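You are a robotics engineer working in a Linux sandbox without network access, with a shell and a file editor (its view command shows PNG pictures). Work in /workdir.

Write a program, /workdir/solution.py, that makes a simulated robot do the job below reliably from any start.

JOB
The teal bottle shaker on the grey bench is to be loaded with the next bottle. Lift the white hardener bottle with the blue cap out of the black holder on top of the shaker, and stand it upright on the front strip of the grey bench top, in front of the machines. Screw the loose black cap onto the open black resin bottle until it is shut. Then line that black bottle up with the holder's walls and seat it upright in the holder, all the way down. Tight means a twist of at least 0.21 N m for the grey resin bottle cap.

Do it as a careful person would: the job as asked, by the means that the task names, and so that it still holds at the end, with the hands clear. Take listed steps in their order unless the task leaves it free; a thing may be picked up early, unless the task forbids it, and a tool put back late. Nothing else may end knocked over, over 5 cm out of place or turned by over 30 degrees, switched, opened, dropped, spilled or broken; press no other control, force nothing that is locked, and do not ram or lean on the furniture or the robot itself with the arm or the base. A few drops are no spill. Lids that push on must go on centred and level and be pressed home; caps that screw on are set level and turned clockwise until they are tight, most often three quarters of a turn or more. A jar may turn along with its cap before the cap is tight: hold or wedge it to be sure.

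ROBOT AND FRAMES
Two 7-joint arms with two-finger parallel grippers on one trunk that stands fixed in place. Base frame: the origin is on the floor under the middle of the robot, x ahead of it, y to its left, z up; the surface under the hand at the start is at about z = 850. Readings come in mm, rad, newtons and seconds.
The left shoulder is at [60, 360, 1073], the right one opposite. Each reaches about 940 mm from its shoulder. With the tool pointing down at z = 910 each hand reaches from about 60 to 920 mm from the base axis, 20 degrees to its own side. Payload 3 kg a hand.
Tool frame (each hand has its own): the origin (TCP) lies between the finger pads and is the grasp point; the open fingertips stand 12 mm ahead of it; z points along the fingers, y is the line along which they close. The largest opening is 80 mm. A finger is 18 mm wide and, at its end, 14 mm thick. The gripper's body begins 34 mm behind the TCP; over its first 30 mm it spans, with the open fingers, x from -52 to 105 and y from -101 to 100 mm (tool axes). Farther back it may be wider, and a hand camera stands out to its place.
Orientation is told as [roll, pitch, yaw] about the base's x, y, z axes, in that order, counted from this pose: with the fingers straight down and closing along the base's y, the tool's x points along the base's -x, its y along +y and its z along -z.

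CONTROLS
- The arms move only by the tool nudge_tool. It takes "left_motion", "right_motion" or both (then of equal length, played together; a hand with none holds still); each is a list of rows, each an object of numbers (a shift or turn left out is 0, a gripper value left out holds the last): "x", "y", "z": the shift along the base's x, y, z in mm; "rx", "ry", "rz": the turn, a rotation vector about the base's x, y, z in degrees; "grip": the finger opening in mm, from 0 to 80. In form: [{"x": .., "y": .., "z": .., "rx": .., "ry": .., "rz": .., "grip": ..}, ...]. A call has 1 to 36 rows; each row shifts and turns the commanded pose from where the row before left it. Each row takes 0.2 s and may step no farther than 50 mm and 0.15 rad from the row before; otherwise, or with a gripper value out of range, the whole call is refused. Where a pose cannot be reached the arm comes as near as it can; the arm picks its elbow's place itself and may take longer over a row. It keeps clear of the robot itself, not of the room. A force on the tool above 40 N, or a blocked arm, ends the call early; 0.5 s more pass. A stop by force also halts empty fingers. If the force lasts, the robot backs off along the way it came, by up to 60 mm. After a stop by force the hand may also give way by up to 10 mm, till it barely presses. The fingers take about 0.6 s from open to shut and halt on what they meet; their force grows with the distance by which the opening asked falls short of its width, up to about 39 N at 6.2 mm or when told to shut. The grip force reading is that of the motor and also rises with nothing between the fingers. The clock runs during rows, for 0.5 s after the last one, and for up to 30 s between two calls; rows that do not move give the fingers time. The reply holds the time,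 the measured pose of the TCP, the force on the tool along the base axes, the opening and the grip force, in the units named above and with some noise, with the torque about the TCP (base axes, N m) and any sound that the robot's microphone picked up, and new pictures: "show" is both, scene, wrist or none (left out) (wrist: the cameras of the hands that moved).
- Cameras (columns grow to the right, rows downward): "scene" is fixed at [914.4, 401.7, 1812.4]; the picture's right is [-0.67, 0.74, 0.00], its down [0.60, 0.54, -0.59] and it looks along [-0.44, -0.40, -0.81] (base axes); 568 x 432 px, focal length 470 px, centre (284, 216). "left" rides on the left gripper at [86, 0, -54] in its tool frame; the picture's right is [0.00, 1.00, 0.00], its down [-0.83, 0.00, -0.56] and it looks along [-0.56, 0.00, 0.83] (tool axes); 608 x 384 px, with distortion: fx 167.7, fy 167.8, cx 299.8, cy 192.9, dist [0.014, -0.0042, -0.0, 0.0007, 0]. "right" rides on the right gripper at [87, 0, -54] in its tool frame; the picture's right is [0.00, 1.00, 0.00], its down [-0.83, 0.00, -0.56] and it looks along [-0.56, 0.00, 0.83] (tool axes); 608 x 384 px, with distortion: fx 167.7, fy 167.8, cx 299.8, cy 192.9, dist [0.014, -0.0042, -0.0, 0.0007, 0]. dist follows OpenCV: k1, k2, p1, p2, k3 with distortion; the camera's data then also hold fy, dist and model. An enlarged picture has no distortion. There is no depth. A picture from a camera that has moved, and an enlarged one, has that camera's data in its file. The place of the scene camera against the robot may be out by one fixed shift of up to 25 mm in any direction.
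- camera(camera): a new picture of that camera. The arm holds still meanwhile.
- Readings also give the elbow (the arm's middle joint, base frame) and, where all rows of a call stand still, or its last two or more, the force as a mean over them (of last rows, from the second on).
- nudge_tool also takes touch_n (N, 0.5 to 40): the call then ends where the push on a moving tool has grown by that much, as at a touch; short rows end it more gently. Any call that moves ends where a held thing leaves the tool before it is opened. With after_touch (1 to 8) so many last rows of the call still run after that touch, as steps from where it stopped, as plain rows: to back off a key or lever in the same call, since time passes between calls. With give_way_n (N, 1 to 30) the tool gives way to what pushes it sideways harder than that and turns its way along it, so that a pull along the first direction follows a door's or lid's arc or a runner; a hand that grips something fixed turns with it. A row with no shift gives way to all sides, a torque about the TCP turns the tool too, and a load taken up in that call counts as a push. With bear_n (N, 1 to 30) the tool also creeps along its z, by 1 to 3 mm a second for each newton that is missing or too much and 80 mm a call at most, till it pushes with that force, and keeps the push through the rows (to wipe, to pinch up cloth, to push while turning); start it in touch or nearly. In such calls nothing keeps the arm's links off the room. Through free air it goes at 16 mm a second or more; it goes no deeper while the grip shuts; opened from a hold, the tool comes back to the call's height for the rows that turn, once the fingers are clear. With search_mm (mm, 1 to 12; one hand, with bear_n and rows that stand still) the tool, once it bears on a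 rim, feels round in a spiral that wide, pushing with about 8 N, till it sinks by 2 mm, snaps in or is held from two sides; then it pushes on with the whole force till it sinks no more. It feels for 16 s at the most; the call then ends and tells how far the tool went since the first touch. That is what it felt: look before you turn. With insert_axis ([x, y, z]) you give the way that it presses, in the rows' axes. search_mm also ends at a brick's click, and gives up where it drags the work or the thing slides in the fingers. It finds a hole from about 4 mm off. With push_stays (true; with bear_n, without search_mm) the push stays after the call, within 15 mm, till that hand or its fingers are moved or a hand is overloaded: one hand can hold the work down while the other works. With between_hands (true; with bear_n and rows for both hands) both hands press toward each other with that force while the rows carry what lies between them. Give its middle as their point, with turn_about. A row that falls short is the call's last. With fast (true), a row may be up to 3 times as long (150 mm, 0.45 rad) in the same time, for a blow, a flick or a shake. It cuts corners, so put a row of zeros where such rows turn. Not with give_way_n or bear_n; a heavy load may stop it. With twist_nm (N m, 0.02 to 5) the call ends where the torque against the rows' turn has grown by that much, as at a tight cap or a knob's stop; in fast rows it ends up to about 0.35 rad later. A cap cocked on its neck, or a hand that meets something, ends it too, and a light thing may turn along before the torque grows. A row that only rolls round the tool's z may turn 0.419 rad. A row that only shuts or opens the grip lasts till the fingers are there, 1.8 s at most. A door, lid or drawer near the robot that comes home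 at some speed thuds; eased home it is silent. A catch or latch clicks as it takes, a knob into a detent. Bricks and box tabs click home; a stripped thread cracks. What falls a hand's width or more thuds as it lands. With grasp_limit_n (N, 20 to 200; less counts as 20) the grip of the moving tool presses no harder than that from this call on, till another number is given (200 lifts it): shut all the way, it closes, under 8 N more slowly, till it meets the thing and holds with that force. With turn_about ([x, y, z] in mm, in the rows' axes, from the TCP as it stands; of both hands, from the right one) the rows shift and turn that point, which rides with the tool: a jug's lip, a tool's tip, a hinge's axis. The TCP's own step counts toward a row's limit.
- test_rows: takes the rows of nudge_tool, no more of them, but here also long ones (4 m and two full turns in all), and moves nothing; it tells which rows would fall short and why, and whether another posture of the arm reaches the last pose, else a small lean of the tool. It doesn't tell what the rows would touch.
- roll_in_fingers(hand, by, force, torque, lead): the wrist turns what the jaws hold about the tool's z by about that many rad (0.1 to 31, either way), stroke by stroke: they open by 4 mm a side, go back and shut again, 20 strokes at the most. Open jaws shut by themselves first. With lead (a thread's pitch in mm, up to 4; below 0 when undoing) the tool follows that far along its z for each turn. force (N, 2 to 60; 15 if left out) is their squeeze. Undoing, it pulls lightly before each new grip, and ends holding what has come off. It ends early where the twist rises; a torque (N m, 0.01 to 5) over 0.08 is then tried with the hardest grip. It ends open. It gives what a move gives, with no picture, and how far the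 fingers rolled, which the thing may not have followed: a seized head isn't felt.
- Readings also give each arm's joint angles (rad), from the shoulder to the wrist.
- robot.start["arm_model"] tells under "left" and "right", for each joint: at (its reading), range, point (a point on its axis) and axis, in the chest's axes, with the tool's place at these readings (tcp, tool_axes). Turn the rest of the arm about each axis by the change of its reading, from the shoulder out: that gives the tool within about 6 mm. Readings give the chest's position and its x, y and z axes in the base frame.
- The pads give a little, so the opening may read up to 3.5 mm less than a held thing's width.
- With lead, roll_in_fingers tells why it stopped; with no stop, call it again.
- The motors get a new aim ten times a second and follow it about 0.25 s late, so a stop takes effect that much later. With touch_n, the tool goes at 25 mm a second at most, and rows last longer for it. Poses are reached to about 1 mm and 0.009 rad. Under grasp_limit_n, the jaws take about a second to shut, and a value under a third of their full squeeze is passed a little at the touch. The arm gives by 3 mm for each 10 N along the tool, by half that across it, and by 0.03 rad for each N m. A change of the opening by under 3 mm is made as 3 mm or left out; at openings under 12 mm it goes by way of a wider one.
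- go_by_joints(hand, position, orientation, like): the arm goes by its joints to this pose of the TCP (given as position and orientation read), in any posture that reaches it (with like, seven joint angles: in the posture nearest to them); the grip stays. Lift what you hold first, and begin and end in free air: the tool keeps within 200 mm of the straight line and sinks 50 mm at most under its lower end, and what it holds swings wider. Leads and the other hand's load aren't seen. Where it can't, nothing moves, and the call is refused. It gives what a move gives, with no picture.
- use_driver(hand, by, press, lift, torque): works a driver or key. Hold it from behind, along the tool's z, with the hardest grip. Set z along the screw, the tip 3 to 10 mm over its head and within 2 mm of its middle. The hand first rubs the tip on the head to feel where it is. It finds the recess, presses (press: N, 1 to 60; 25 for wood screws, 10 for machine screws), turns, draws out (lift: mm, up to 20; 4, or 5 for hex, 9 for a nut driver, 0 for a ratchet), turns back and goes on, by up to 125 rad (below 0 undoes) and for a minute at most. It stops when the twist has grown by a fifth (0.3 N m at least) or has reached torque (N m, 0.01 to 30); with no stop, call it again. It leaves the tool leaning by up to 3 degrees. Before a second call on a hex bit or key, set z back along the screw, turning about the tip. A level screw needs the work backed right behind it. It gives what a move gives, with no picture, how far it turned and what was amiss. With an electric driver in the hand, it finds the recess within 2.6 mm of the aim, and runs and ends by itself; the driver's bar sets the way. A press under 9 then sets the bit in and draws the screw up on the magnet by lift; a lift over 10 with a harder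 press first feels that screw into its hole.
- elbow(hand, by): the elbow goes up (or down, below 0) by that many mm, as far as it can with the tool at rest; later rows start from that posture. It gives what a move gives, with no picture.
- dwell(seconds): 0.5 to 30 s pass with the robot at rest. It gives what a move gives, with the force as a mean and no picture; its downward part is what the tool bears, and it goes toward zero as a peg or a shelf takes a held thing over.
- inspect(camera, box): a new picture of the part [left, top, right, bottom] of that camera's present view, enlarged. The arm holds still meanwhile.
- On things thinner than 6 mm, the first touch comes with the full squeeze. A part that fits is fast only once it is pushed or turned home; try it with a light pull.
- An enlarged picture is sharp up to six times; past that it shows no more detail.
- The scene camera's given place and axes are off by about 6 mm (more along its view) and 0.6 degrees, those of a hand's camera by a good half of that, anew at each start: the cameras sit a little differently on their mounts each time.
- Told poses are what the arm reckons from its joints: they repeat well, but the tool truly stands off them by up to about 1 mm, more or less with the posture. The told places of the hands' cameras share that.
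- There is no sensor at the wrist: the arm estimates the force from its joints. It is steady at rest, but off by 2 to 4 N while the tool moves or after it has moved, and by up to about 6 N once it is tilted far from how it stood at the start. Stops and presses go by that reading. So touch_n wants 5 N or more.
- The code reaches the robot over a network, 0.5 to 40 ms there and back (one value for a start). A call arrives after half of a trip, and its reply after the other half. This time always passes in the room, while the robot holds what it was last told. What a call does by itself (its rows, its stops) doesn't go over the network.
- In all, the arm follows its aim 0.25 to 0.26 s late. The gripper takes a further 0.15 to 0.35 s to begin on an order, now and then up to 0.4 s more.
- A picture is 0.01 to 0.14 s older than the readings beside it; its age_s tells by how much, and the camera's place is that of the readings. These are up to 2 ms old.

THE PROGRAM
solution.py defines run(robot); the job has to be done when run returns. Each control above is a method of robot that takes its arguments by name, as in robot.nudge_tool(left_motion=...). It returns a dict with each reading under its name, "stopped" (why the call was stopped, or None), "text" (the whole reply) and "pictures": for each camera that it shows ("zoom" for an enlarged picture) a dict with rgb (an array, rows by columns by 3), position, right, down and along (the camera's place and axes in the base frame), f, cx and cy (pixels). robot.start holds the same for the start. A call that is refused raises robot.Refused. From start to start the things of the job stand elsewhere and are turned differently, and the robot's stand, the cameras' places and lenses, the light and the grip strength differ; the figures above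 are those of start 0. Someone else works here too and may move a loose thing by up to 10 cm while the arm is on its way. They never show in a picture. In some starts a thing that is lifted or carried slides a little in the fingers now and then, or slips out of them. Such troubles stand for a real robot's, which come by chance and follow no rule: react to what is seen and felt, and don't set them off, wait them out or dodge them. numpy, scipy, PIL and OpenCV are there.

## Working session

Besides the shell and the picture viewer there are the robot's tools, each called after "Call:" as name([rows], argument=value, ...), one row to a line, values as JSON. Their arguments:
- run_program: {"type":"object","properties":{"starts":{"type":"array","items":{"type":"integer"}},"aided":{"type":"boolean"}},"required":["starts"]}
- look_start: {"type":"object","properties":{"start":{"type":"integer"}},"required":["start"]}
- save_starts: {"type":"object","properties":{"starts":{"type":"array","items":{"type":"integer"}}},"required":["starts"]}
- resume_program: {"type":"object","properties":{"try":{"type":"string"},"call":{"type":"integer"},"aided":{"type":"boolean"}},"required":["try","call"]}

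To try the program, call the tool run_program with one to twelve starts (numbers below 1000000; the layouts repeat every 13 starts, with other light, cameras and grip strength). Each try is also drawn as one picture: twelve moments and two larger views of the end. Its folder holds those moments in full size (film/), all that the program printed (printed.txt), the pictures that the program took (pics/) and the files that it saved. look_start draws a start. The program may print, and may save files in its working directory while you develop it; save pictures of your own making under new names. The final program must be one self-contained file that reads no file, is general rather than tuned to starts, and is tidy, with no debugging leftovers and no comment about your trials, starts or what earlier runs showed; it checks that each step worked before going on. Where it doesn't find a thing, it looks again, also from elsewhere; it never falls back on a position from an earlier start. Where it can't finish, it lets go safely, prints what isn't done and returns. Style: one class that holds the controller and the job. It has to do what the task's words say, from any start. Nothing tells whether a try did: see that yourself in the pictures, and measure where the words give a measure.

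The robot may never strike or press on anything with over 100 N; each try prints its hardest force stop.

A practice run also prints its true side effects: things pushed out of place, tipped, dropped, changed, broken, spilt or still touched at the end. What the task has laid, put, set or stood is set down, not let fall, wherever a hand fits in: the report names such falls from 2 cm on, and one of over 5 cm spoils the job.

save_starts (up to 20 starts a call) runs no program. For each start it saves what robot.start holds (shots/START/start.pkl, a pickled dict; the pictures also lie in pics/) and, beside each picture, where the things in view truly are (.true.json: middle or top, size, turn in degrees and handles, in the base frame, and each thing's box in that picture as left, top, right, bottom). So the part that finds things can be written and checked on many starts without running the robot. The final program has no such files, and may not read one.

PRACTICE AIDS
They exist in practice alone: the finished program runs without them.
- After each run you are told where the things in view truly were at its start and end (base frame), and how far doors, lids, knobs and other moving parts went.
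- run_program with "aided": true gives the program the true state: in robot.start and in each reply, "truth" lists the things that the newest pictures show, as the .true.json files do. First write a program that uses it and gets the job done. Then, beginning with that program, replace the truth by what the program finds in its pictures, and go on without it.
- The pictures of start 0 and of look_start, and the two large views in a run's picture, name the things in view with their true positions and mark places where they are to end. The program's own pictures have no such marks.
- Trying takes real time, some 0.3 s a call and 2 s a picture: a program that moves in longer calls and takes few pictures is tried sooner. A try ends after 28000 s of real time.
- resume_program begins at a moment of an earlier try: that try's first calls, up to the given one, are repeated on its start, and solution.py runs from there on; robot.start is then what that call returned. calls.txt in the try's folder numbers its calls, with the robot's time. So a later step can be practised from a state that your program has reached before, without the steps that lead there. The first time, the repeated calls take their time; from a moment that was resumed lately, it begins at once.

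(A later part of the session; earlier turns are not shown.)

```bash
cd /workdir && cat dev/main.py | sed -n 1,520p
```

```text
"""Loads the bottle shaker: hardener out, resin bottle capped, lined up and seated.

Lengths are in mm and places in the base frame. Things are found by fitting their outlines to
enlarged pictures of the right hand's camera, whose mount is measured first. The right hand does
the handling; the left one holds the resin bottle while its cap is screwed on.
"""
import warnings
from contextlib import suppress
from itertools import product
from types import SimpleNamespace

import cv2
import numpy as np
from scipy.ndimage import distance_transform_edt, map_coordinates, median_filter
from scipy.optimize import least_squares
from scipy.spatial.transform import Rotation

UP = np.array([0.0, 0.0, 1.0])
UPRIGHT = np.eye(3)
LYING = Rotation.from_euler("y", 90, degrees=True).as_matrix()
FINGERS_DOWN = np.diag([-1.0, 1.0, -1.0])
SIDE_GRIP = Rotation.from_euler("yz", [-90, -10], degrees=True).as_matrix() @ np.diag([1, -1, -1])
AHEAD = SIDE_GRIP[:, 2]
RIGHT_SHOULDER = np.array([60.0, -360.0])
LEFT_PARK = np.array([300.0, 560.0, 1230.0])
LEFT_SIDE_POSTURE = [1.6, -0.1, -0.6, 2.45, -2.2, 1.1, -0.65]
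HAND_BOXES = np.array([[[-52, -101, -250], [52, 101, -34]],     # the gripper's body, in tool axes
                       [[0, -40, -250], [110, 40, -34]]])       # its camera
HAND_YAWS = range(-50, 190, 10)
DRAG_LEAN = 30
OPEN = 80
PALM_ROOM = 7                   # the TCP stops short of a bottle's axis, for the palm to clear it

BENCH_Z = 850.0
WORK_AREA = np.array([600.0, -150.0, BENCH_Z])  # the middle of the first search
HOLDER_FLOOR_Z = BENCH_Z + 96
TRAVEL_Z = BENCH_Z + 335        # a bottle that hangs from the hand clears the machines
CAP_TRAVEL_Z = BENCH_Z + 205    # the cap clears the bottles
LOOK_Z = BENCH_Z + 380
STRIP_MIDDLE = 80               # from the bench's front edge
LABEL_HALF_ANGLE = 76           # degrees
TIGHT_NM = 0.4
LEAST_TURN = 3.0                # rad; a cap that is tight sooner is cocked
ATTEMPTS = 5


# ---------------------------------------------------------------- shapes

def solid(name, profile, colour="black", hold=0.0, support=0.35, unseen=(0, 0), square=False):
    """An upright solid from its (height, radius) profile; a square one has half widths.

    hold is the height at which it is gripped, support the share of its outline that a picture
    has to bear out, and unseen the heights between which a label or a wall may hide the outline."""
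    z, r = np.array(profile, float).T
    levels = np.union1d(z, np.arange(z[0], z[-1], 1.0))
    return SimpleNamespace(name=name, key_z=z, key_r=r, z=levels, r=np.interp(levels, z, r),
                           radius=r.max(), colour=colour, hold=hold,
                           support=support, unseen=unseen, square=square)


CAP_PROFILE = [(0, 19.9), (17.5, 20), (19, 19.7), (20, 18.4)]
BLUE_CAP_PROFILE = [(126.4, 19.9), (148.5, 20.2), (150.2, 19.8), (151.2, 19)]
BODY_PROFILE = [(0, 33), (1.2, 34.5), (4, 35.9), (110, 35.9), (114, 35.4), (120, 33.1),
                (145.4, 17.3), (145.6, 19.9), (147.6, 19.9), (147.8, 16.9)]
OPEN_PROFILE = BODY_PROFILE + [(167.3, 16.9), (168, 16.2)]
SHUT_PROFILE = BODY_PROFILE + [(151.8, 16.9)] + [(152 + z, r) for z, r in CAP_PROFILE]
BLACK_CAP = solid("the black cap", CAP_PROFILE, hold=16, support=0.7)
HARDENER = solid("the hardener", BLUE_CAP_PROFILE, "blue", hold=137, support=0.6)
OPEN_BOTTLE = solid("the resin bottle", OPEN_PROFILE, hold=168, unseen=(12, 112))
SHUT_BOTTLE = solid("the resin bottle", SHUT_PROFILE, hold=158, unseen=(12, 112))
SEATED_BOTTLE = solid("the resin bottle", SHUT_PROFILE, hold=158, unseen=(-1, 112))
SHAKER = solid("the shaker", [(z, 93) for z in range(0, 91, 10)], square=True)
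HOLDER = solid("the holder", [(-1, 50.5), (2.1, 50.5), (2.2, 47.7), (52.4, 47.7)],
               support=0.6, square=True)


def section(shape, count):
    """Points round a slice of unit radius (or half width)."""
    angle = np.arange(count) * 2 * np.pi / count
    ring = np.column_stack([np.cos(angle), np.sin(angle)])
    return ring / np.abs(ring).max(axis=1, keepdims=True) if shape.square else ring


def slices(shape, foot, axes):
    """Rings of points round the shape at the heights of its profile."""
    ring = section(shape, 48)
    return np.array([foot + np.column_stack([ring * r, np.full(len(ring), z)]) @ axes.T
                     for z, r in zip(shape.key_z, shape.key_r)])


# ---------------------------------------------------------------- geometry

def level(place, z):
    return np.array([place[0], place[1], z], float)


def apart(one, other):
    """The level distance between two places."""
    return float(np.hypot(one[0] - other[0], one[1] - other[1]))


def bearing(vector):
    return float(np.degrees(np.arctan2(vector[1], vector[0])))


def turned(yaw):
    return Rotation.from_euler("z", yaw, degrees=True).as_matrix()


def tilt(axes):
    return float(np.degrees(np.arccos(np.clip(axes[2, 2], -1, 1))))


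def lies(seen):
    return tilt(seen.axes) > 45


def tool(yaw, lean=0.0):
    """Tool axes with the fingers down, leaning forward toward the bearing yaw (degrees)."""
    return Rotation.from_euler("yz", [-lean, yaw], degrees=True).as_matrix() @ FINGERS_DOWN


def outward(place):
    """The bearing from the right shoulder: the hand reaches farthest leaning that way."""
    return bearing(place[:2] - RIGHT_SHOULDER)


def to_quarter_turn(angle):
    """The least turn (degrees) that brings the angle to a multiple of 90."""
    return 45 - (angle + 45) % 90


def hand_gap(position, rotation, obstacles):
    """How far the hand's body stays from the obstacles' points with the TCP at a pose."""
    local = ((obstacles - position) @ rotation)[:, None]
    beyond = np.maximum(np.maximum(local - HAND_BOXES[:, 1], HAND_BOXES[:, 0] - local), 0)
    return np.linalg.norm(beyond, axis=2).min()


def clear_grip(position, obstacles, blocked):
    """The yaw that keeps the hand, fingers down at a TCP position, clear of the obstacles' points.

    Yaws near the blocked ones are left out. None if no way is clear."""
    yaws = [yaw for yaw in HAND_YAWS if all(abs(yaw - other) > 35 for other in blocked)]
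    gaps = {yaw: hand_gap(position, tool(yaw), obstacles) for yaw in yaws}
    clear = [yaw for yaw in yaws if gaps[yaw] > 10]
    return max(clear, key=lambda yaw: min(gaps[yaw], 35) - abs(yaw - 80) / 30, default=None)


def lying_grip(position, along, front_x):
    """The yaw at which the hand takes a lying bottle's body and stays short of front_x.

    The camera is to be on the side of the cap, if it can. None if there is no room."""
    corners = np.array([corner for box in HAND_BOXES for corner in product(*box.T)])
    for side in (180, 0):
        yaw = (bearing(along) + side + 100) % 360 - 100
        if -55 < yaw < 215 and (position + corners @ tool(yaw).T)[:, 0].max() < front_x:
            return yaw
    return None


# ---------------------------------------------------------------- pictures

def make_view(picture, mount):
    """A picture with its camera; mount corrects the camera's place (mm) and axes (rad)."""
    axes = np.column_stack([picture["right"], picture["down"], picture["along"]])
    axes = Rotation.from_matrix(axes).as_matrix()
    return SimpleNamespace(
        picture=picture, rgb=picture["rgb"],
        origin=np.asarray(picture["position"]) + axes @ mount[:3],
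        axes=axes @ Rotation.from_rotvec(mount[3:]).as_matrix(),
        focal=np.array([picture["f"], picture.get("fy", picture["f"])]),
        centre=np.array([picture["cx"], picture["cy"]]) - 0.5,
        size=np.array(picture["rgb"].shape[1::-1]), dist=picture.get("dist"))


def project(view, points):
    """Pixels of base-frame points; those out of the lens's field land far outside."""
    local = (np.asarray(points, float) - view.origin) @ view.axes
    depth = np.maximum(local[..., 2], 1e-3)
    x, y = local[..., 0] / depth, local[..., 1] / depth
    if view.dist is not None:
        k1, k2, p1, p2, k3 = view.dist
        near = x * x + y * y < 6
        r2 = np.where(near, x * x + y * y, 0)
        gain = 1 + r2 * (k1 + r2 * (k2 + r2 * k3))
        x, y = (x * gain + near * (2 * p1 * x * y + p2 * (r2 + 2 * x * x)),
                y * gain + near * (2 * p2 * x * y + p1 * (r2 + 2 * y * y)))
    return np.clip(np.stack([x, y], -1) * view.focal + view.centre, -2e4, 2e4)


def in_picture(view, pixels, margin=0):
    return np.all((pixels >= margin) & (pixels <= view.size - 1 - margin), axis=-1)


def sample(image, pixels):
    """Bilinear values of a one-channel image."""
    return map_coordinates(image.astype(np.float32), [pixels[..., 1], pixels[..., 0]],
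                           order=1, mode="nearest")


def likeness(rgb, colour):
    """An image that is high on the colour and low on its surroundings."""
    red, green, blue = np.moveaxis(rgb.astype(np.float32), -1, 0)
    if colour == "blue":
        return 2 * np.clip((blue - (red + green) / 2) / (blue + 20), 0, 1)
    return -np.log(np.maximum(np.maximum(red, green), blue) + 12)


def grid(centre, span, step):
    """Places on a level square round centre, indexed by x and y."""
    offsets = np.arange(-span, span + step / 2, step)
    x, y = np.meshgrid(offsets, offsets, indexing="ij")
    return centre + np.dstack([x, y, np.zeros_like(x)])


def outline_scores(view, shape, places, margin):
    """For each foot place, how well the picture shows the round, upright shape there (0 to 1)."""
    ring = section(shape, 16)
    drop = view.origin[2] - places[0, 2]
    scale = drop / (drop - shape.key_z)
    offset = places[:, :2] - view.origin[:2]
    # Seen on the plane of its foot, the shape is a row of scaled slices.
    outer = np.argmax(((offset @ ring.T)[..., None] + shape.key_r) * scale, axis=-1)
    rim = (offset[:, None] + ring * shape.key_r[outer][..., None]) * scale[outer][..., None]
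    rim = np.concatenate([rim, (rim + np.roll(rim, 1, axis=1)) / 2], axis=1)
    normal = np.concatenate([ring, (ring + np.roll(ring, 1, axis=0)) / 2])
    image = likeness(view.rgb, shape.colour)

    def values(flat):
        heights = np.full(flat.shape[:2], places[0, 2])
        pixels = project(view, np.dstack([flat + view.origin[:2], heights]))
        return sample(image, pixels), in_picture(view, pixels)

    inside, _ = values(rim - margin * normal)
    outside, seen = values(rim + margin * normal)
    core, _ = values((offset[:, None] + 10 * ring[::2]) * drop / (drop - np.quantile(shape.z, 0.8)))
    edge = np.clip((inside - outside) / 0.6, 0, 1) * seen
    filled = np.clip((core - np.median(outside, axis=1, keepdims=True)) / 0.6, 0, 1)
    return edge.mean(axis=1) * (0.5 + 0.5 * filled.mean(axis=1))


def likely_places(view, shape, near, span):
    """Up to three foot places for the shape, level with near and within span of it, best first."""
    places = grid(near, span, 4.0).reshape(-1, 3)
    scores = outline_scores(view, shape, places, 5.0)
    found = []
    for _ in range(3):
        place = places[np.argmax(scores)]
        close = grid(place, 6, 1.0).reshape(-1, 3)
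        fine = outline_scores(view, shape, close, 3.0)
        found.append((fine.max(), close[np.argmax(fine)]))
        scores = np.where(np.linalg.norm(places - place, axis=1) < 30, 0, scores)
    return [place for score, place in sorted(found, key=lambda pair: -pair[0]) if score > 0.3]


def lying_poses(view, shape, near):
    """Up to three poses in which the black shape may lie on the bench round near, best first."""
    image = likeness(view.rgb, shape.colour)
    z = shape.z[(shape.z < shape.unseen[0]) | (shape.z > shape.unseen[1])][3::4]
    places = grid(level(near, BENCH_Z + shape.radius), 320, 4.0).reshape(-1, 3)
    pixels = project(view, places)
    shade = sample(image, pixels)
    places = places[in_picture(view, pixels) & (shade > np.median(shade) + 0.5)]
    found = []
    for yaw in range(0, 360, 5):
        axes = turned(yaw) @ LYING
        side = np.cross(axes[:, 2], places - view.origin)[:, None]
        side /= np.linalg.norm(side, axis=2, keepdims=True)
        spine = places[:, None] + (z - shape.hold)[:, None] * axes[:, 2]
        radii = np.interp(z, shape.z, shape.r)[:, None]
        inside, outside = (np.hstack([sample(image, project(view, spine + sign * reach * side))
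                                      for sign in (1, -1)]) for reach in (radii - 5, radii + 5))
        scores = np.clip((inside - outside) / 0.6, 0, 1).mean(axis=1)
        if scores.max(initial=0) > 0.3:
            found.append((scores.max(), places[np.argmax(scores)] - shape.hold * axes[:, 2], axes))
    return [(foot, axes) for _, foot, axes in sorted(found, key=lambda entry: -entry[0])[:3]]


def ray_gaps(view, shape, foot, axes, pixels):
    """By how many mm the rays through pixels of an enlarged picture miss each slice."""
    rays = np.column_stack([(pixels - view.centre) / view.focal, np.ones(len(pixels))])
    rays = rays @ view.axes.T @ axes
    eye = (view.origin - foot) @ axes
    length = (shape.z - eye[2]) / rays[:, 2:]
    x, y = eye[0] + length * rays[:, :1], eye[1] + length * rays[:, 1:2]
    return (np.maximum(np.abs(x), np.abs(y)) if shape.square else np.hypot(x, y)) - shape.r


def outline(view, shape, foot, axes):
    """Evenly spread pixels on the outline that the shape would have."""
    mask = np.zeros(view.size[::-1], np.uint8)
    rings = np.round(project(view, slices(shape, foot, axes))).astype(np.int32)
    for lower, upper in zip(rings, rings[1:]):
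        cv2.fillConvexPoly(mask, cv2.convexHull(np.vstack([lower, upper])), 1)
    contours, _ = cv2.findContours(mask, cv2.RETR_EXTERNAL, cv2.CHAIN_APPROX_NONE)
    pixels = np.vstack([contour[:, 0] for contour in contours] + [np.zeros((0, 2))])
    pixels = pixels[::max(1, len(pixels) // 200)]
    heights = shape.z[np.argmin(ray_gaps(view, shape, foot, axes, pixels), axis=1)]
    return pixels[(heights <= shape.unseen[0]) | (heights >= shape.unseen[1])]


def find_edges(view, shape, foot, axes, reach):
    """The picture's edges within reach (mm) of the shape's outline."""
    pixels = outline(view, shape, foot, axes)
    total = max(len(pixels), 1)
    pixels = pixels[in_picture(view, pixels, 3)]
    slope = np.column_stack([ray_gaps(view, shape, foot, axes, pixels + step).min(axis=1)
                             - ray_gaps(view, shape, foot, axes, pixels - step).min(axis=1)
                             for step in np.eye(2) / 2])
    steepness = np.maximum(np.linalg.norm(slope, axis=1), 1e-3)
    normal = slope / steepness[:, None]
    pixel_size = np.linalg.norm(foot + UP * shape.z.mean() - view.origin) / view.focal[0]
    half = int(max(reach / pixel_size, 4)) + 3
    along = np.arange(-half, half + 1)
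    lines = pixels[:, None] + along[:, None] * normal[:, None]
    smooth = cv2.GaussianBlur(view.rgb.astype(np.float32), (0, 0), 1.0)
    values = sample(likeness(smooth, shape.colour), lines)
    step = (values[:, :-4] - values[:, 4:]) * in_picture(view, lines[:, 2:-2], 2)
    peak = np.argmax(step * np.exp(-0.5 * (along[2:-2] / half) ** 2), axis=1)
    clear = step[np.arange(len(pixels)), peak] > 0.2
    # The edge itself lies at the centre of the fall in the plain, not the logarithmic, picture.
    plain = -smooth.mean(axis=2) if shape.colour == "black" else smooth[..., 2] - smooth[..., 0]
    fall = np.maximum(-np.gradient(sample(plain, lines), axis=1), 0) ** 2
    fall *= np.abs(along - along[peak + 2][:, None]) <= 3
    shift = fall @ along / np.maximum(fall.sum(axis=1), 1e-6)
    return SimpleNamespace(pixels=(pixels + shift[:, None] * normal)[clear], total=total,
                           weight=(pixel_size / steepness)[clear])


def misfit(view, shape, foot, axes, edges):
    """How far (mm, across the line of sight) each edge lies outside the shape's outline."""
    return ray_gaps(view, shape, foot, axes, edges.pixels).min(axis=1) * edges.weight


def soften(error):
    """Residuals whose squares follow Cauchy's loss, so that stray edges count for little."""
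    return np.sign(error) * np.sqrt(np.log1p(error ** 2)) / 3


def fit(view, shape, foot, axes, slack, reach):
    """The pose of the shape that fits an enlarged picture.

    slack is how far (mm, rad) the given pose may be off, along and about its own axes."""
    slack = np.array(slack, float)
    pivot = UP * shape.hold

    def pose(change):
        new_axes = axes @ Rotation.from_rotvec(change[3:] * slack[3:]).as_matrix()
        return foot + axes @ (pivot + change[:3] * slack[:3]) - new_axes @ pivot, new_axes

    def residuals(change, edges, scale):
        return np.r_[soften(misfit(view, shape, *pose(change), edges) / scale), change]

    change = np.zeros(6)
    for span in (reach, reach / 2, 1.5, 1.0):
        edges = find_edges(view, shape, *pose(change), span)
        change = least_squares(residuals, change, args=(edges, span / 4), max_nfev=25).x
    foot, axes = pose(change)
    support = np.sum(np.abs(misfit(view, shape, foot, axes, edges)) < 0.7) / edges.total
    return SimpleNamespace(shape=shape, foot=foot, axes=axes, held_at=foot + axes @ pivot,
                           view=view, edges=edges, support=support)


def calibrate(things):
    """The camera mount under which the sightings of each thing on the bench agree.

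    things holds a list of fits for each thing. Also gives the worst sighting's misfit (mm)."""
    spread = np.array([3, 3, 4, 0.005, 0.005, 0.005])

    def errors(unknown):
        return [misfit(make_view(seen.view.picture, unknown[:6] * spread), seen.shape,
                       level(place, BENCH_Z), UPRIGHT, seen.edges)
                for place, sightings in zip(unknown[6:].reshape(-1, 2), things)
                for seen in sightings]

    def residuals(unknown, scale):
        return np.r_[soften(np.concatenate(errors(unknown)) / scale), unknown[:6]]

    places = [np.median([seen.foot[:2] for seen in sightings], axis=0) for sightings in things]
    unknown = np.r_[np.zeros(6), np.ravel(places)]
    for scale in (2.0, 0.5):
        unknown = least_squares(residuals, unknown, args=(scale,), max_nfev=25).x
    return unknown[:6] * spread, max(np.median(np.abs(error)) for error in errors(unknown))


def upside_down(cap):
    """Whether the black cap, seen from above, shows a dark hollow within a lighter rim."""
    ring = np.column_stack([section(cap.shape, 32), np.zeros(32)])
    top = cap.foot + cap.shape.z[-1] * cap.axes[:, 2]
    inner, rim = (np.median(sample(cap.view.rgb.mean(axis=2), project(cap.view, top + r * ring)))
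                  for r in (14, 18.5))
    return inner < 0.55 * rim


def label_bearing(bottle):
    """The bearing of the resin bottle's label, from an end of its pink band; None if none shows."""
    angles = bearing(bottle.view.origin - bottle.foot) + np.arange(-62, 63)
    ring = bottle.shape.radius * np.array([turned(angle)[:, 0] for angle in angles])
    band = bottle.foot + ring + np.arange(72, 86, 2)[:, None, None] * bottle.axes[:, 2]
    pixels = project(bottle.view, band)
    red, green = (sample(bottle.view.rgb[..., channel], pixels).mean(axis=0) for channel in (0, 1))
    window = np.r_[np.ones(6), 0, -np.ones(6)] / 6
    rise = np.convolve(np.log(red + 10), window, "valid")
    pinker = np.convolve((red - green) / (red + 10), window, "valid")
    strength = np.abs(rise) * (pinker * np.sign(rise) > 0.08)
    end = np.argmax(strength)
    if strength[end] < 0.5 or end in (0, len(strength) - 1):
        return None
    return angles[end + 6] + np.sign(rise[end]) * LABEL_HALF_ANGLE


def free_spot(view, near, avoid):
    """A free place on the bench's front strip, away from the places to avoid; None if none shows.

    near lies on the bench, in the part that is searched. Bare bench shows no edges."""
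    step = 2.0
    places = grid(near, 200, step)
    pixels = project(view, places)
    grey = sample(np.log(cv2.GaussianBlur(view.rgb, (0, 0), 0.8).mean(axis=2) + 15), pixels)
    slope_x, slope_y = np.gradient(cv2.GaussianBlur(grey, (0, 0), 1.0))
    seen = in_picture(view, pixels, 4)
    lengthwise = np.median(slope_x * seen, axis=1)
    sharp = np.abs(lengthwise - median_filter(lengthwise, 31)) > 0.018
    fronts = places[sharp & (places[:, 0, 0] < near[0]), 0, 0] - 1.5 * step
    if not len(fronts):
        return None
    room = step * distance_transform_edt(np.pad(seen & (np.hypot(slope_x, slope_y) < 0.04), 1))
    good = (room[1:-1, 1:-1] > 65) & (np.abs(places[..., 0] - fronts.max() - STRIP_MIDDLE) < 3)
    for place in avoid:
        good &= np.linalg.norm(places[..., :2] - place[:2], axis=-1) > 200
    return min(places[good], key=lambda place: apart(place, RIGHT_SHOULDER), default=None)


# ---------------------------------------------------------------- the robot

class ShakerLoader:
    """The controller and the job. A step that goes wrong raises RuntimeError and is tried anew."""

    def __init__(self, robot):
        self.robot = robot
        self.now = dict(robot.start)
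        self.mount = np.zeros(6)
        # Each loose thing has its present shape and the place where its foot last stood.
        self.cap = SimpleNamespace(shape=BLACK_CAP, place=None)
        self.bottle = SimpleNamespace(shape=OPEN_BOTTLE, place=None)
        self.hardener = SimpleNamespace(shape=HARDENER, place=None)
        self.holder = None          # the middle of its floor
        self.walls = None           # the bearing of its walls
        self.strip_x = None         # the middle of the bench's front strip
        self.unloaded = False       # whether the hardener has been set down there
        self.load = None            # the thing in the right hand
        self.taken_with = None      # the tool axes with which it was picked up
        self.vain_reaches = []      # (place, yaw) at which something blocked the hand at the cap
        self.cap_turn = 0.0         # rad, since the cap was set on
        self.left_grasp = None      # the left hand's aim at the bottle, while it is out there
        self.left_parked = None     # its joint angles when parked

    # ---- moving

    def call(self, control, **arguments):
        reply = getattr(self.robot, control)(**arguments)
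        self.now.update(reply)
        if self.load is not None and not self.holding():
            lost, self.load = self.load, None
            lost.place = self.ground(self.position())
            raise RuntimeError(f"{lost.shape.name} slipped out of the fingers")
        return reply

    def rows(self, hand, rows, **options):
        """Plays rows and tells why they were stopped, if they were."""
        return self.call("nudge_tool", **{f"{hand}_motion": rows}, **options)["stopped"]

    def position(self, hand="right"):
        return np.array(self.now[f"{hand}_position"], float)

    def rotation(self, hand="right"):
        angles = self.now[f"{hand}_orientation"]
        return Rotation.from_euler("xyz", angles).as_matrix() @ FINGERS_DOWN

    def ground(self, place):
        """The place on the holder's floor or on the bench that lies under a place."""
        over_holder = self.holder is not None and apart(place, self.holder) < 40
        return level(place, HOLDER_FLOOR_Z if over_holder else BENCH_Z)

    def holding(self):
        return 30 < self.now["right_grip_width"] < 46

    def grip(self, opening, hand="right"):
        self.rows(hand, [{"grip": opening}, {}, {}])
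        return self.now[f"{hand}_grip_width"]

    def move(self, position, rotation=None, step=35, hand="right", **options):
        """A straight move in rows of at most step mm, checked for arrival."""
        rotation = self.rotation(hand) if rotation is None else rotation
        for _ in range(3):
            shift = position - self.position(hand)
            turn = Rotation.from_matrix(rotation @ self.rotation(hand).T).as_rotvec()
            count = int(max(np.linalg.norm(shift) / step, np.linalg.norm(turn) / 0.12)) + 1
            values = np.r_[shift, np.degrees(turn)] / count
            row = dict(zip(("x", "y", "z", "rx", "ry", "rz"), values.tolist()))
            stopped = self.rows(hand, [row] * min(count, 35) + [{}], **options)
            if stopped:
                raise RuntimeError(f"the {hand} hand was stopped: {stopped}")
            left_over = Rotation.from_matrix(rotation @ self.rotation(hand).T).magnitude()
            if np.linalg.norm(position - self.position(hand)) < 2.5 and left_over < 0.025:
                return
        raise RuntimeError(f"the {hand} hand did not get to {np.round(position)}")

    def travel_z(self):
        return CAP_TRAVEL_Z if self.load is self.cap else TRAVEL_Z

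    def rise(self):
        if self.position()[2] < self.travel_z() - 5:
            self.move(level(self.position(), self.travel_z()), step=25)

    def travel(self, position, rotation):
        """Takes the right hand over the top of everything to a pose."""
        turn = Rotation.from_matrix(rotation @ self.rotation().T).magnitude()
        if apart(position, self.position()) > 25 or turn > 0.2:
```

```bash
cd /workdir && cat dev/main.py | sed -n 520,1000p
```

```text
        if apart(position, self.position()) > 25 or turn > 0.2:
            self.rise()
            self.move(level(position, max(position[2], self.travel_z())), rotation, step=30)
        self.move(position, rotation, step=25)

    def swing_left(self, position, rotation, posture):
        with warnings.catch_warnings():
            warnings.simplefilter("ignore")     # a level tool has no unique roll and yaw
            angles = Rotation.from_matrix(rotation @ FINGERS_DOWN.T).as_euler("xyz")
        for _ in range(ATTEMPTS):
            with suppress(self.robot.Refused):  # the arm does not find its way every time
                self.call("go_by_joints", hand="left", position=position.tolist(),
                          orientation=angles.tolist(), like=posture)
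            if np.linalg.norm(position - self.position("left")) < 10:
                return
        raise RuntimeError(f"the left arm did not swing to {np.round(position)}")

    def lower_to_touch(self, depth, hand="right"):
        """Lowers a hand gently by up to depth; tells whether it met something."""
        count = min(int(depth / 2.5), 36)
        return bool(self.rows(hand, [{"z": -depth / count}] * count, touch_n=6))

    # ---- seeing

    def look(self):
        return make_view(self.call("camera", camera="right")["pictures"]["right"], self.mount)

    def look_from(self, place, yaw):
        """Points the camera at a place from above, along the bearing yaw."""
        offset = (place - 60 * turned(yaw)[:, 0])[:2] - RIGHT_SHOULDER
        offset *= min(1, 650 / np.linalg.norm(offset))
        self.travel(level(RIGHT_SHOULDER + offset, LOOK_Z), tool(yaw, 20))

    def enlarge(self, view, shape, foot, axes=UPRIGHT):
        """An enlarged view of where the shape is expected; None if that is out of sight."""
        pixels = project(view, slices(shape, foot, axes)).reshape(-1, 2)
        pixels = pixels[in_picture(view, pixels)]
        if len(pixels) < 48:
            return None
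        middle = (pixels.min(axis=0) + pixels.max(axis=0)) / 2
        half = np.maximum(np.ptp(pixels, axis=0) * 0.55 + 12, view.size / 12)
        box = np.r_[np.maximum(middle - half, 0), np.minimum(middle + half, view.size)]
        reply = self.call("inspect", camera="right", box=[int(edge) for edge in box])
        return make_view(reply["pictures"]["zoom"], self.mount)

    def locate(self, shape, near, span=0, lying=False):
        """The shape standing upright within span of near (0: right there); None if not seen.

        With lying, it may also lie on the bench round there."""
        view = self.look()
        for place in likely_places(view, shape, near, span) if span else [near]:
            zoom = self.enlarge(view, shape, place)
            seen = zoom and fit(zoom, shape, place, UPRIGHT, (15, 15, 1.5, 0.02, 0.02, 0), 6)
            if (seen and seen.support > shape.support and tilt(seen.axes) < 6
                    and abs(seen.foot[2] - near[2]) < 8):
                return seen
        for foot, axes in lying_poses(view, shape, near) if lying else []:
            zoom = self.enlarge(view, shape, foot, axes)
            seen = zoom and fit(zoom, shape, foot, axes, (0.3, 10, 10, 0.15, 0.005, 0), 8)
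            if seen and seen.support > 0.6:
                return seen
        return None

    def find(self, thing, span=130, lying=False):
        """Renews a thing's place: looks from here, then from other sides and farther afield."""
        seen = self.locate(thing.shape, thing.place, span, lying)
        for yaw in (outward(thing.place), 100, -40):
            if seen is None:
                self.look_from(thing.place, yaw)
                seen = self.locate(thing.shape, thing.place, max(span, 260), lying)
        if seen is None:
            raise RuntimeError(f"{thing.shape.name} is not to be found")
        thing.place = level(seen.held_at, BENCH_Z if lies(seen) else thing.place[2])
        return seen

    def confirm(self, thing):
        """Makes sure that a thing stands at its place."""
        seen = self.locate(thing.shape, thing.place)
        if seen is None or apart(seen.held_at, thing.place) > 8:
            raise RuntimeError(f"{thing.shape.name} does not stand where it is expected")
        return seen

    def in_hand(self):
        """The tool axes that hold the load upright, and the offset from the TCP to its foot.

        A load that seems to have slid by less than the fit's doubt sits as it was taken."""
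        shape, rotation = self.load.shape, self.rotation()
        doubt = 4 if self.load is self.cap else 1.5     # the black cap blends with the fingers
        as_taken = -shape.hold * UP
        zoom = self.enlarge(self.look(), shape, self.position() + as_taken)
        for swing, slide in product((0, -6, 6, -12, 12), range(0, 31, 6)):
            angles = [swing, bearing(rotation[:, 1]) - 90]
            axes = Rotation.from_euler("yz", angles, degrees=True).as_matrix()
            foot = self.position() - (shape.hold + slide) * axes[:, 2]
            seen = fit(zoom, shape, foot, axes, (5, 0.5, 5, 0.02, 0.06, 0), 14)
            if seen.support > 0.6:
                offset = seen.foot - self.position()
                if np.linalg.norm(offset - as_taken) < doubt and tilt(seen.axes) < 5:
                    break
                upright = Rotation.align_vectors([UP], [seen.axes[:, 2]])[0].as_matrix()
                return upright @ rotation, upright @ offset
        return rotation, as_taken

    # ---- handling

    def pick(self, thing, rotation):
        """Takes a thing by its cap and lifts it."""
        grasp = thing.shape.hold * UP
        self.travel(thing.place + grasp - 45 * rotation[:, 2], rotation)
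        self.confirm(thing)
        self.move(thing.place + grasp, rotation, step=8, touch_n=10)
        self.grip(0)
        if not self.holding():
            raise RuntimeError(f"the fingers missed {thing.shape.name}")
        self.load, self.taken_with = thing, rotation
        self.move(self.position() + 20 * UP, rotation, step=8)
        self.rise()

    def lower_onto(self, place, rotation):
        """Lowers the load upright until it rests; tells whether it rests at the place."""
        # How the load sits in the fingers shows best against the bare strip.
        over_strip = [min(place[0], self.strip_x + 50), place[1]]
        self.travel(level(over_strip, self.travel_z()), rotation)
        rotation, offset = self.in_hand()
        self.travel(place - offset + 83 * UP, rotation)
        return self.lower_to_touch(100) and -6 < (self.position() + offset - place)[2] < 14

    def put_down(self, place, rotation):
        if not any(self.lower_onto(place, rotation) for _ in range(2)):
            raise RuntimeError(f"{self.load.shape.name} does not come to rest at its place")
        self.load.place = place
        self.let_go()

    def release(self):
        self.load = None
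        self.grip(OPEN)

    def let_go(self):
        self.release()
        self.move(self.position() - 45 * self.rotation()[:, 2], step=12)

    def drag(self, top, shift, yaw):
        """Presses the shut fingertips on a thing's top, and draws them along by a level shift."""
        self.travel(top + 35 * UP, tool(yaw, DRAG_LEAN))
        self.grip(0)
        if self.lower_to_touch(30):
            stroke = [{"x": shift[0] / 12, "y": shift[1] / 12}] * 12
            self.rows("right", [{"z": -3}] + stroke + [{}])
        self.move(self.position() + 30 * UP, step=8)
        self.release()

    def draw_cap_out(self, cap, obstacles):
        """Drags the cap toward the open. One that stands on its edge is thereby tipped over."""
        def merit(choice):
            way, yaw = choice
            gap = min(hand_gap(top + 15 * UP + reach * way, tool(yaw, DRAG_LEAN), obstacles)
                      for reach in (start, start + 45))
            room = np.linalg.norm(obstacles - (top + 45 * way), axis=1).min()
            on_bench = (top + 45 * way)[0] > self.strip_x - 45
            return on_bench, min(gap, 5), room + min(gap, 30) / 3

        if lies(cap):
            top = cap.foot + cap.shape.z.mean() * cap.axes[:, 2] + cap.shape.radius * UP
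            start, ways = 0, (cap.axes[:, 2], -cap.axes[:, 2])
        else:
            top = cap.foot + cap.shape.z[-1] * UP
            start, ways = 10, [turned(angle)[:, 0] for angle in range(0, 360, 30)]
        way, yaw = max(product(ways, HAND_YAWS), key=merit)
        self.drag(top + start * way, 45 * way, yaw)

    def raise_bottle(self, bottle):
        """Takes the lying resin bottle a step toward standing on the strip in front of the shaker.

        Too near the machines, it is rolled toward the robot. Taken with the camera on the side of
        its foot, it is laid down again the other way round. Else it is stood up."""
        _, across, along = bottle.axes.T
        middle = bottle.foot + 72 * along
        self.bottle.place = level(middle, BENCH_Z)
        position = middle + PALM_ROOM * UP
        yaw = lying_grip(position, along, self.holder[0] - SHAKER.radius)
        if yaw is None:
            back = -np.sign(across[0]) * across
            self.drag(middle + bottle.shape.radius * UP - 8 * back, 55 * back, 0)
            return
        self.travel(level(position, TRAVEL_Z), tool(80))
        self.travel(position + 50 * UP, tool(yaw))
        self.move(position, tool(yaw), step=8, touch_n=10)
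        if not 64 < self.grip(0) < 76:
            raise RuntimeError("the fingers missed the lying resin bottle")
        lean = -90 if tool(yaw)[:, 0] @ along > 0 else 0
        spot = np.array([self.strip_x, self.holder[1], position[2] + 62])
        try:
            self.move(position + 62 * UP, tool(yaw), step=10)
            for rotation in (tool(yaw), tool(80), tool(135), tool(135, lean)):
                self.move(spot, rotation, step=15)
        finally:
            if self.now["right_grip_width"] > 64:
                self.lower_to_touch(75)
            self.bottle.place = level(self.position(), BENCH_Z)
            self.let_go()
            self.travel(level(self.position(), TRAVEL_Z), tool(135))

    def stand_by(self):
        """Takes the right hand out of the left one's way, with the resin bottle in its view."""
        self.travel(level(self.bottle.place + [0, -150, 0], self.travel_z()), tool(135, 15))

    def take_from_side(self, height):
        """Shuts the left hand round the resin bottle's axis at a height; gives its opening."""
        self.stand_by()
        self.find(self.bottle)
        self.stand_by()
        self.left_grasp = self.bottle.place + height * UP - PALM_ROOM * AHEAD
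        self.swing_left(self.left_gate(), SIDE_GRIP, LEFT_SIDE_POSTURE)
        self.move(self.left_grasp - 100 * AHEAD + 60 * UP, SIDE_GRIP, 25, "left")
        self.move(self.left_grasp - 65 * AHEAD, SIDE_GRIP, 20, "left")
        self.confirm(self.bottle)
        self.move(self.left_grasp, SIDE_GRIP, 8, "left", touch_n=10)
        return self.grip(0, "left")

    def left_gate(self):
        """The place from which the left arm swings clear of what stands on the bench."""
        return level(self.left_grasp + [-100, 60, 0], BENCH_Z + 260)

    def roll_left(self, degrees):
        turn = dict(zip(("rx", "ry", "rz"), (AHEAD * degrees / 15).tolist()))
        self.rows("left", [turn] * 15 + [{}])

    def withdraw_left(self):
        """Backs the left hand off the bottle, and lifts it before it swings over the bench."""
        self.grip(OPEN, "left")
        if apart(self.position("left"), self.left_grasp) < 95:
            behind = level(self.left_grasp - 70 * AHEAD, self.position("left")[2])
            self.move(behind, None, 12, "left")
            self.move(self.left_grasp - 100 * AHEAD + 60 * UP, None, 20, "left")
        if apart(self.position("left"), self.left_grasp) < 150:
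            self.move(self.left_gate(), None, 25, "left")
        self.swing_left(LEFT_PARK, FINGERS_DOWN, self.left_parked)
        self.left_grasp = None

    def clear_hands(self):
        """Takes both hands clear, and puts back what the right one holds."""
        if self.load is None and self.now["right_grip_width"] < OPEN - 3:
            self.release()
            self.call("dwell", seconds=1.5)
        self.rise()
        if self.left_grasp is not None:
            self.stand_by()
            self.withdraw_left()
        if self.load is not None:
            self.lower_onto(self.load.place, self.taken_with)
            self.let_go()
            self.rise()

    # ---- the job

    def survey(self):
        """Finds the things of the job, and measures the camera's mount on the bottle and cap."""
        self.move(LEFT_PARK, hand="left")
        self.left_parked = list(self.now["left_joint angles"])
        self.bottle.place = WORK_AREA
        self.find(self.bottle, 320)
        self.cap.place = self.bottle.place
        self.find(self.cap, 280)
        middle = level((self.bottle.place + self.cap.place) / 2, BENCH_Z + 280)
        caps, bottles = [], []
        for yaw, lean in ((150, 0), (75, 0), (0, 0), (10, 25)):
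            self.travel(middle - 2 * lean * turned(yaw)[:, 0], tool(yaw, lean))
            caps.append(self.locate(BLACK_CAP, self.cap.place, 20))
            bottles.append(self.locate(OPEN_BOTTLE, self.bottle.place, 20))
        things = [[seen for seen in sightings if seen] for sightings in (caps, bottles)]
        if min(map(len, things)) < 2 or sum(map(len, things)) < 5:
            raise RuntimeError("too few sightings to measure the camera's mount")
        mount, worst = calibrate(things)
        if worst > 1.0:
            raise RuntimeError("the sightings of the cap and the bottle do not agree")
        self.mount = mount
        self.hardener.place = level(self.bottle.place + [200, 0, 0], HOLDER_FLOOR_Z)
        self.look_from(self.bottle.place + [100, 0, 0], outward(self.hardener.place))
        self.find(self.hardener, 260)
        self.holder = self.hardener.place

    def choose_spot(self):
        """A free place on the front strip, to the left of the resin bottle."""
        for along, yaw in ((300, 45), (300, 70), (420, 50)):
            near = self.bottle.place + [0, along, 0]
            self.look_from(near, yaw)
            spot = free_spot(self.look(), near, [self.bottle.place, self.cap.place])
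            if spot is not None:
                self.strip_x = spot[0]
                return spot
        raise RuntimeError("no free place shows on the front strip")

    def hardener_on_strip(self):
        self.look_from(self.hardener.place, outward(self.hardener.place))
        self.find(self.hardener)
        return abs(self.hardener.place[0] - self.strip_x) < 20

    def unload_hardener(self):
        if self.unloaded and self.hardener_on_strip():
            return
        self.unloaded = False
        spot = self.choose_spot()
        self.look_from(self.hardener.place, outward(self.hardener.place))
        self.find(self.hardener)
        self.pick(self.hardener, tool(outward(self.hardener.place), 40))
        self.put_down(spot, tool(outward(spot), 40))
        self.unloaded = True
        self.confirm(self.hardener)

    def pick_cap(self):
        """Takes the loose cap clear of the bottle and shaker; tells whether it is right side up."""
        for _ in range(ATTEMPTS):
            self.look_from(self.cap.place, 60)
            cap = self.find(self.cap, lying=True)
            self.travel(level(self.cap.place, BENCH_Z + 280), tool(90))
            self.find(self.bottle)
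            obstacles = np.vstack([slices(OPEN_BOTTLE, self.bottle.place, UPRIGHT),
                                   slices(SHAKER, level(self.holder, BENCH_Z), UPRIGHT)])
            obstacles = obstacles.reshape(-1, 3)
            blocked = [yaw for place, yaw in self.vain_reaches if apart(place, self.cap.place) < 10]
            yaw = None if lies(cap) else clear_grip(cap.held_at, obstacles, blocked)
            if yaw is not None:
                break
            self.draw_cap_out(cap, obstacles)
        else:
            raise RuntimeError("there is no room for the hand at the cap")
        place = self.cap.place
        try:
            self.pick(self.cap, tool(yaw))
        except RuntimeError:
            if self.now["stopped"] and self.now["right_grip_width"] > OPEN - 3:
                self.vain_reaches.append((place, yaw))
            raise
        return not upside_down(cap)

    def set_cap_on_neck(self):
        """Slides the cap in the right hand onto the neck of the held bottle and leaves it there."""
        def sunk():
            return 6 < at_mouth[2] - self.position()[2] < 22

        self.travel(level(self.bottle.place, BENCH_Z + 235), tool(90))
        zoom = self.enlarge(self.look(), OPEN_BOTTLE, self.bottle.place)
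        bottle = fit(zoom, OPEN_BOTTLE, self.bottle.place, UPRIGHT, (5, 5, 0, 0.01, 0.01, 0), 4)
        if bottle.support < OPEN_BOTTLE.support:
            raise RuntimeError("the bottle's neck is not to be seen")
        rotation, offset = self.in_hand()
        at_mouth = bottle.held_at - offset
        for height in (20, 8):
            self.move(at_mouth + height * UP, rotation, 10)
        self.lower_to_touch(32)
        for width in (3, 6):
            if not sunk():
                self.rows("right", [{}, {}], bear_n=8, search_mm=width, insert_axis=[0, 0, -1])
        if not sunk():
            raise RuntimeError("the cap did not slide onto the neck")
        self.bottle.place = level((bottle.held_at + self.position() + offset) / 2, BENCH_Z)
        self.bottle.shape, self.cap_turn = SHUT_BOTTLE, 0.0
        self.release()

    def turn_cap_over(self):
        """The left hand takes the upturned cap off the bottle's mouth and lays it back rolled."""
        opening = self.take_from_side(OPEN_BOTTLE.hold + 10)
        self.cap.place = self.bottle.place      # where to look for it, should it fall
        if opening < 36:
            raise RuntimeError("the left hand missed the cap")
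        self.move(self.left_grasp + 25 * UP, SIDE_GRIP, 8, "left")
        self.move(self.left_grasp + 30 * UP - 15 * AHEAD, SIDE_GRIP, 8, "left")
        self.roll_left(180)
        for height in (20, 8):
            self.move(self.left_grasp + height * UP, SIDE_GRIP @ turned(180), 10, "left")
        if not self.lower_to_touch(32, "left") or self.now["left_grip_width"] < 36:
            raise RuntimeError("the left hand did not get the cap onto the neck")
        self.bottle.shape, self.cap_turn = SHUT_BOTTLE, 0.0
        self.withdraw_left()

    def screw_cap(self):
        """Turns the cap on the held bottle clockwise, and proves its twist at the wrist."""
        self.travel(self.bottle.place + (OPEN_BOTTLE.hold + 1) * UP, tool(90))
        for _ in range(2):
            reply = self.call("roll_in_fingers", hand="right", by=9, force=20, torque=0.35, lead=3)
            self.cap_turn += reply["fingers rolled"]
            if reply["stopped"]:
                break
        if self.cap_turn < LEAST_TURN:
            self.call("roll_in_fingers", hand="right", by=-9, force=20, lead=-3)
            self.cap_turn = 0.0
            if self.holding():
                self.load, self.bottle.shape = self.cap, OPEN_BOTTLE
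            raise RuntimeError("the cap was cocked on the neck")
        self.grip(0)
        if not self.holding():
            raise RuntimeError("the cap is not between the fingers")
        stopped = self.rows("right", [{"rz": -1.5}] * 24, twist_nm=TIGHT_NM)
        self.release()
        if "torque" not in (stopped or ""):
            raise RuntimeError("the cap did not get tight")

    def shut_bottle(self):
        cap_on_bench = self.bottle.shape is OPEN_BOTTLE and self.cap.place[2] == BENCH_Z
        if cap_on_bench and not self.pick_cap():
            self.put_down(self.bottle.place + OPEN_BOTTLE.hold * UP, tool(90))
        if self.bottle.shape is OPEN_BOTTLE and self.load is None:
            self.turn_cap_over()
        if not 64 < self.take_from_side(60) < 76:
            raise RuntimeError("the left hand missed the resin bottle")
        if self.load is not None:
            self.set_cap_on_neck()
        self.screw_cap()

    def measure_holder(self):
        yaw = outward(self.holder)
        for back, lean in ((50, 20), (90, 35)):
            eye = level(self.holder - back * turned(yaw)[:, 0], HOLDER_FLOOR_Z + 210)
            self.travel(eye, tool(yaw, lean))
            zoom = self.enlarge(self.look(), HOLDER, self.holder)
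            seen = fit(zoom, HOLDER, self.holder, UPRIGHT, (15, 15, 1, 0, 0, 0.1), 14)
            if seen.support > HOLDER.support:
                self.holder, self.walls = level(seen.foot, HOLDER_FLOOR_Z), bearing(seen.axes[:, 0])
                return
        raise RuntimeError("the empty holder is not to be seen")

    def turn_to_walls(self):
        """The least turn (degrees) that brings the resin bottle's label square to a wall."""
        for yaw in (20, 110, -50):
            eye = level(self.bottle.place - 70 * turned(yaw)[:, 0], BENCH_Z + 225)
            self.travel(eye, tool(yaw, 10))
            label = label_bearing(self.confirm(self.bottle))
            if label is not None:
                return to_quarter_turn(label - self.walls)
        raise RuntimeError("the resin bottle's label is not to be seen")

    def seat_bottle(self):
        if self.walls is None:
            self.measure_holder()
        for _ in range(2 * ATTEMPTS):
            on_bench = self.bottle.place[2] == BENCH_Z
            self.bottle.shape = SHUT_BOTTLE if on_bench else SEATED_BOTTLE
            self.look_from(self.bottle.place, outward(self.bottle.place))
            bottle = self.find(self.bottle, lying=True)
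            if not lies(bottle):
                break
            self.raise_bottle(bottle)
        else:
            raise RuntimeError("the hand does not get at the lying resin bottle")
        # A bottle that is in the holder already came there lined up, and is only seated anew.
        yaw = outward(self.holder)
        self.pick(self.bottle, tool(yaw - (self.turn_to_walls() if on_bench else 0), 35))
        self.put_down(self.holder, tool(yaw, 35))
        self.bottle.shape = SEATED_BOTTLE
        seen = self.confirm(self.bottle)
        if tilt(seen.axes) > 4 or abs(seen.foot[2] - HOLDER_FLOOR_Z) > 4:
            raise RuntimeError("the resin bottle is not upright on the holder's floor")

    def attempt(self, name, step):
        """Tries a step with clear hands until it works; tells whether it did."""
        for _ in range(ATTEMPTS):
            try:
                self.clear_hands()
                step()
                return True
            except (RuntimeError, self.robot.Refused) as trouble:
                print(f"Could not {name}: {trouble}")
        return False

    def run(self):
        steps = [("find the things of the job", self.survey),
                 ("stand the hardener on the front strip", self.unload_hardener),
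                 ("screw the cap onto the resin bottle", self.shut_bottle),
                 ("seat the resin bottle in the holder", self.seat_bottle),
                 ("see that the hardener still stands on the strip", self.unload_hardener)]
        while steps and self.attempt(*steps[0]):
            steps.pop(0)
        undone = [name for name, _ in steps]
        if not self.attempt("take the hands clear", self.rise):
            undone.append("take the hands clear")
        print("Not done: " + "; ".join(undone) if undone else "The shaker is loaded.")


def run(robot):
    ShakerLoader(robot).run()
```

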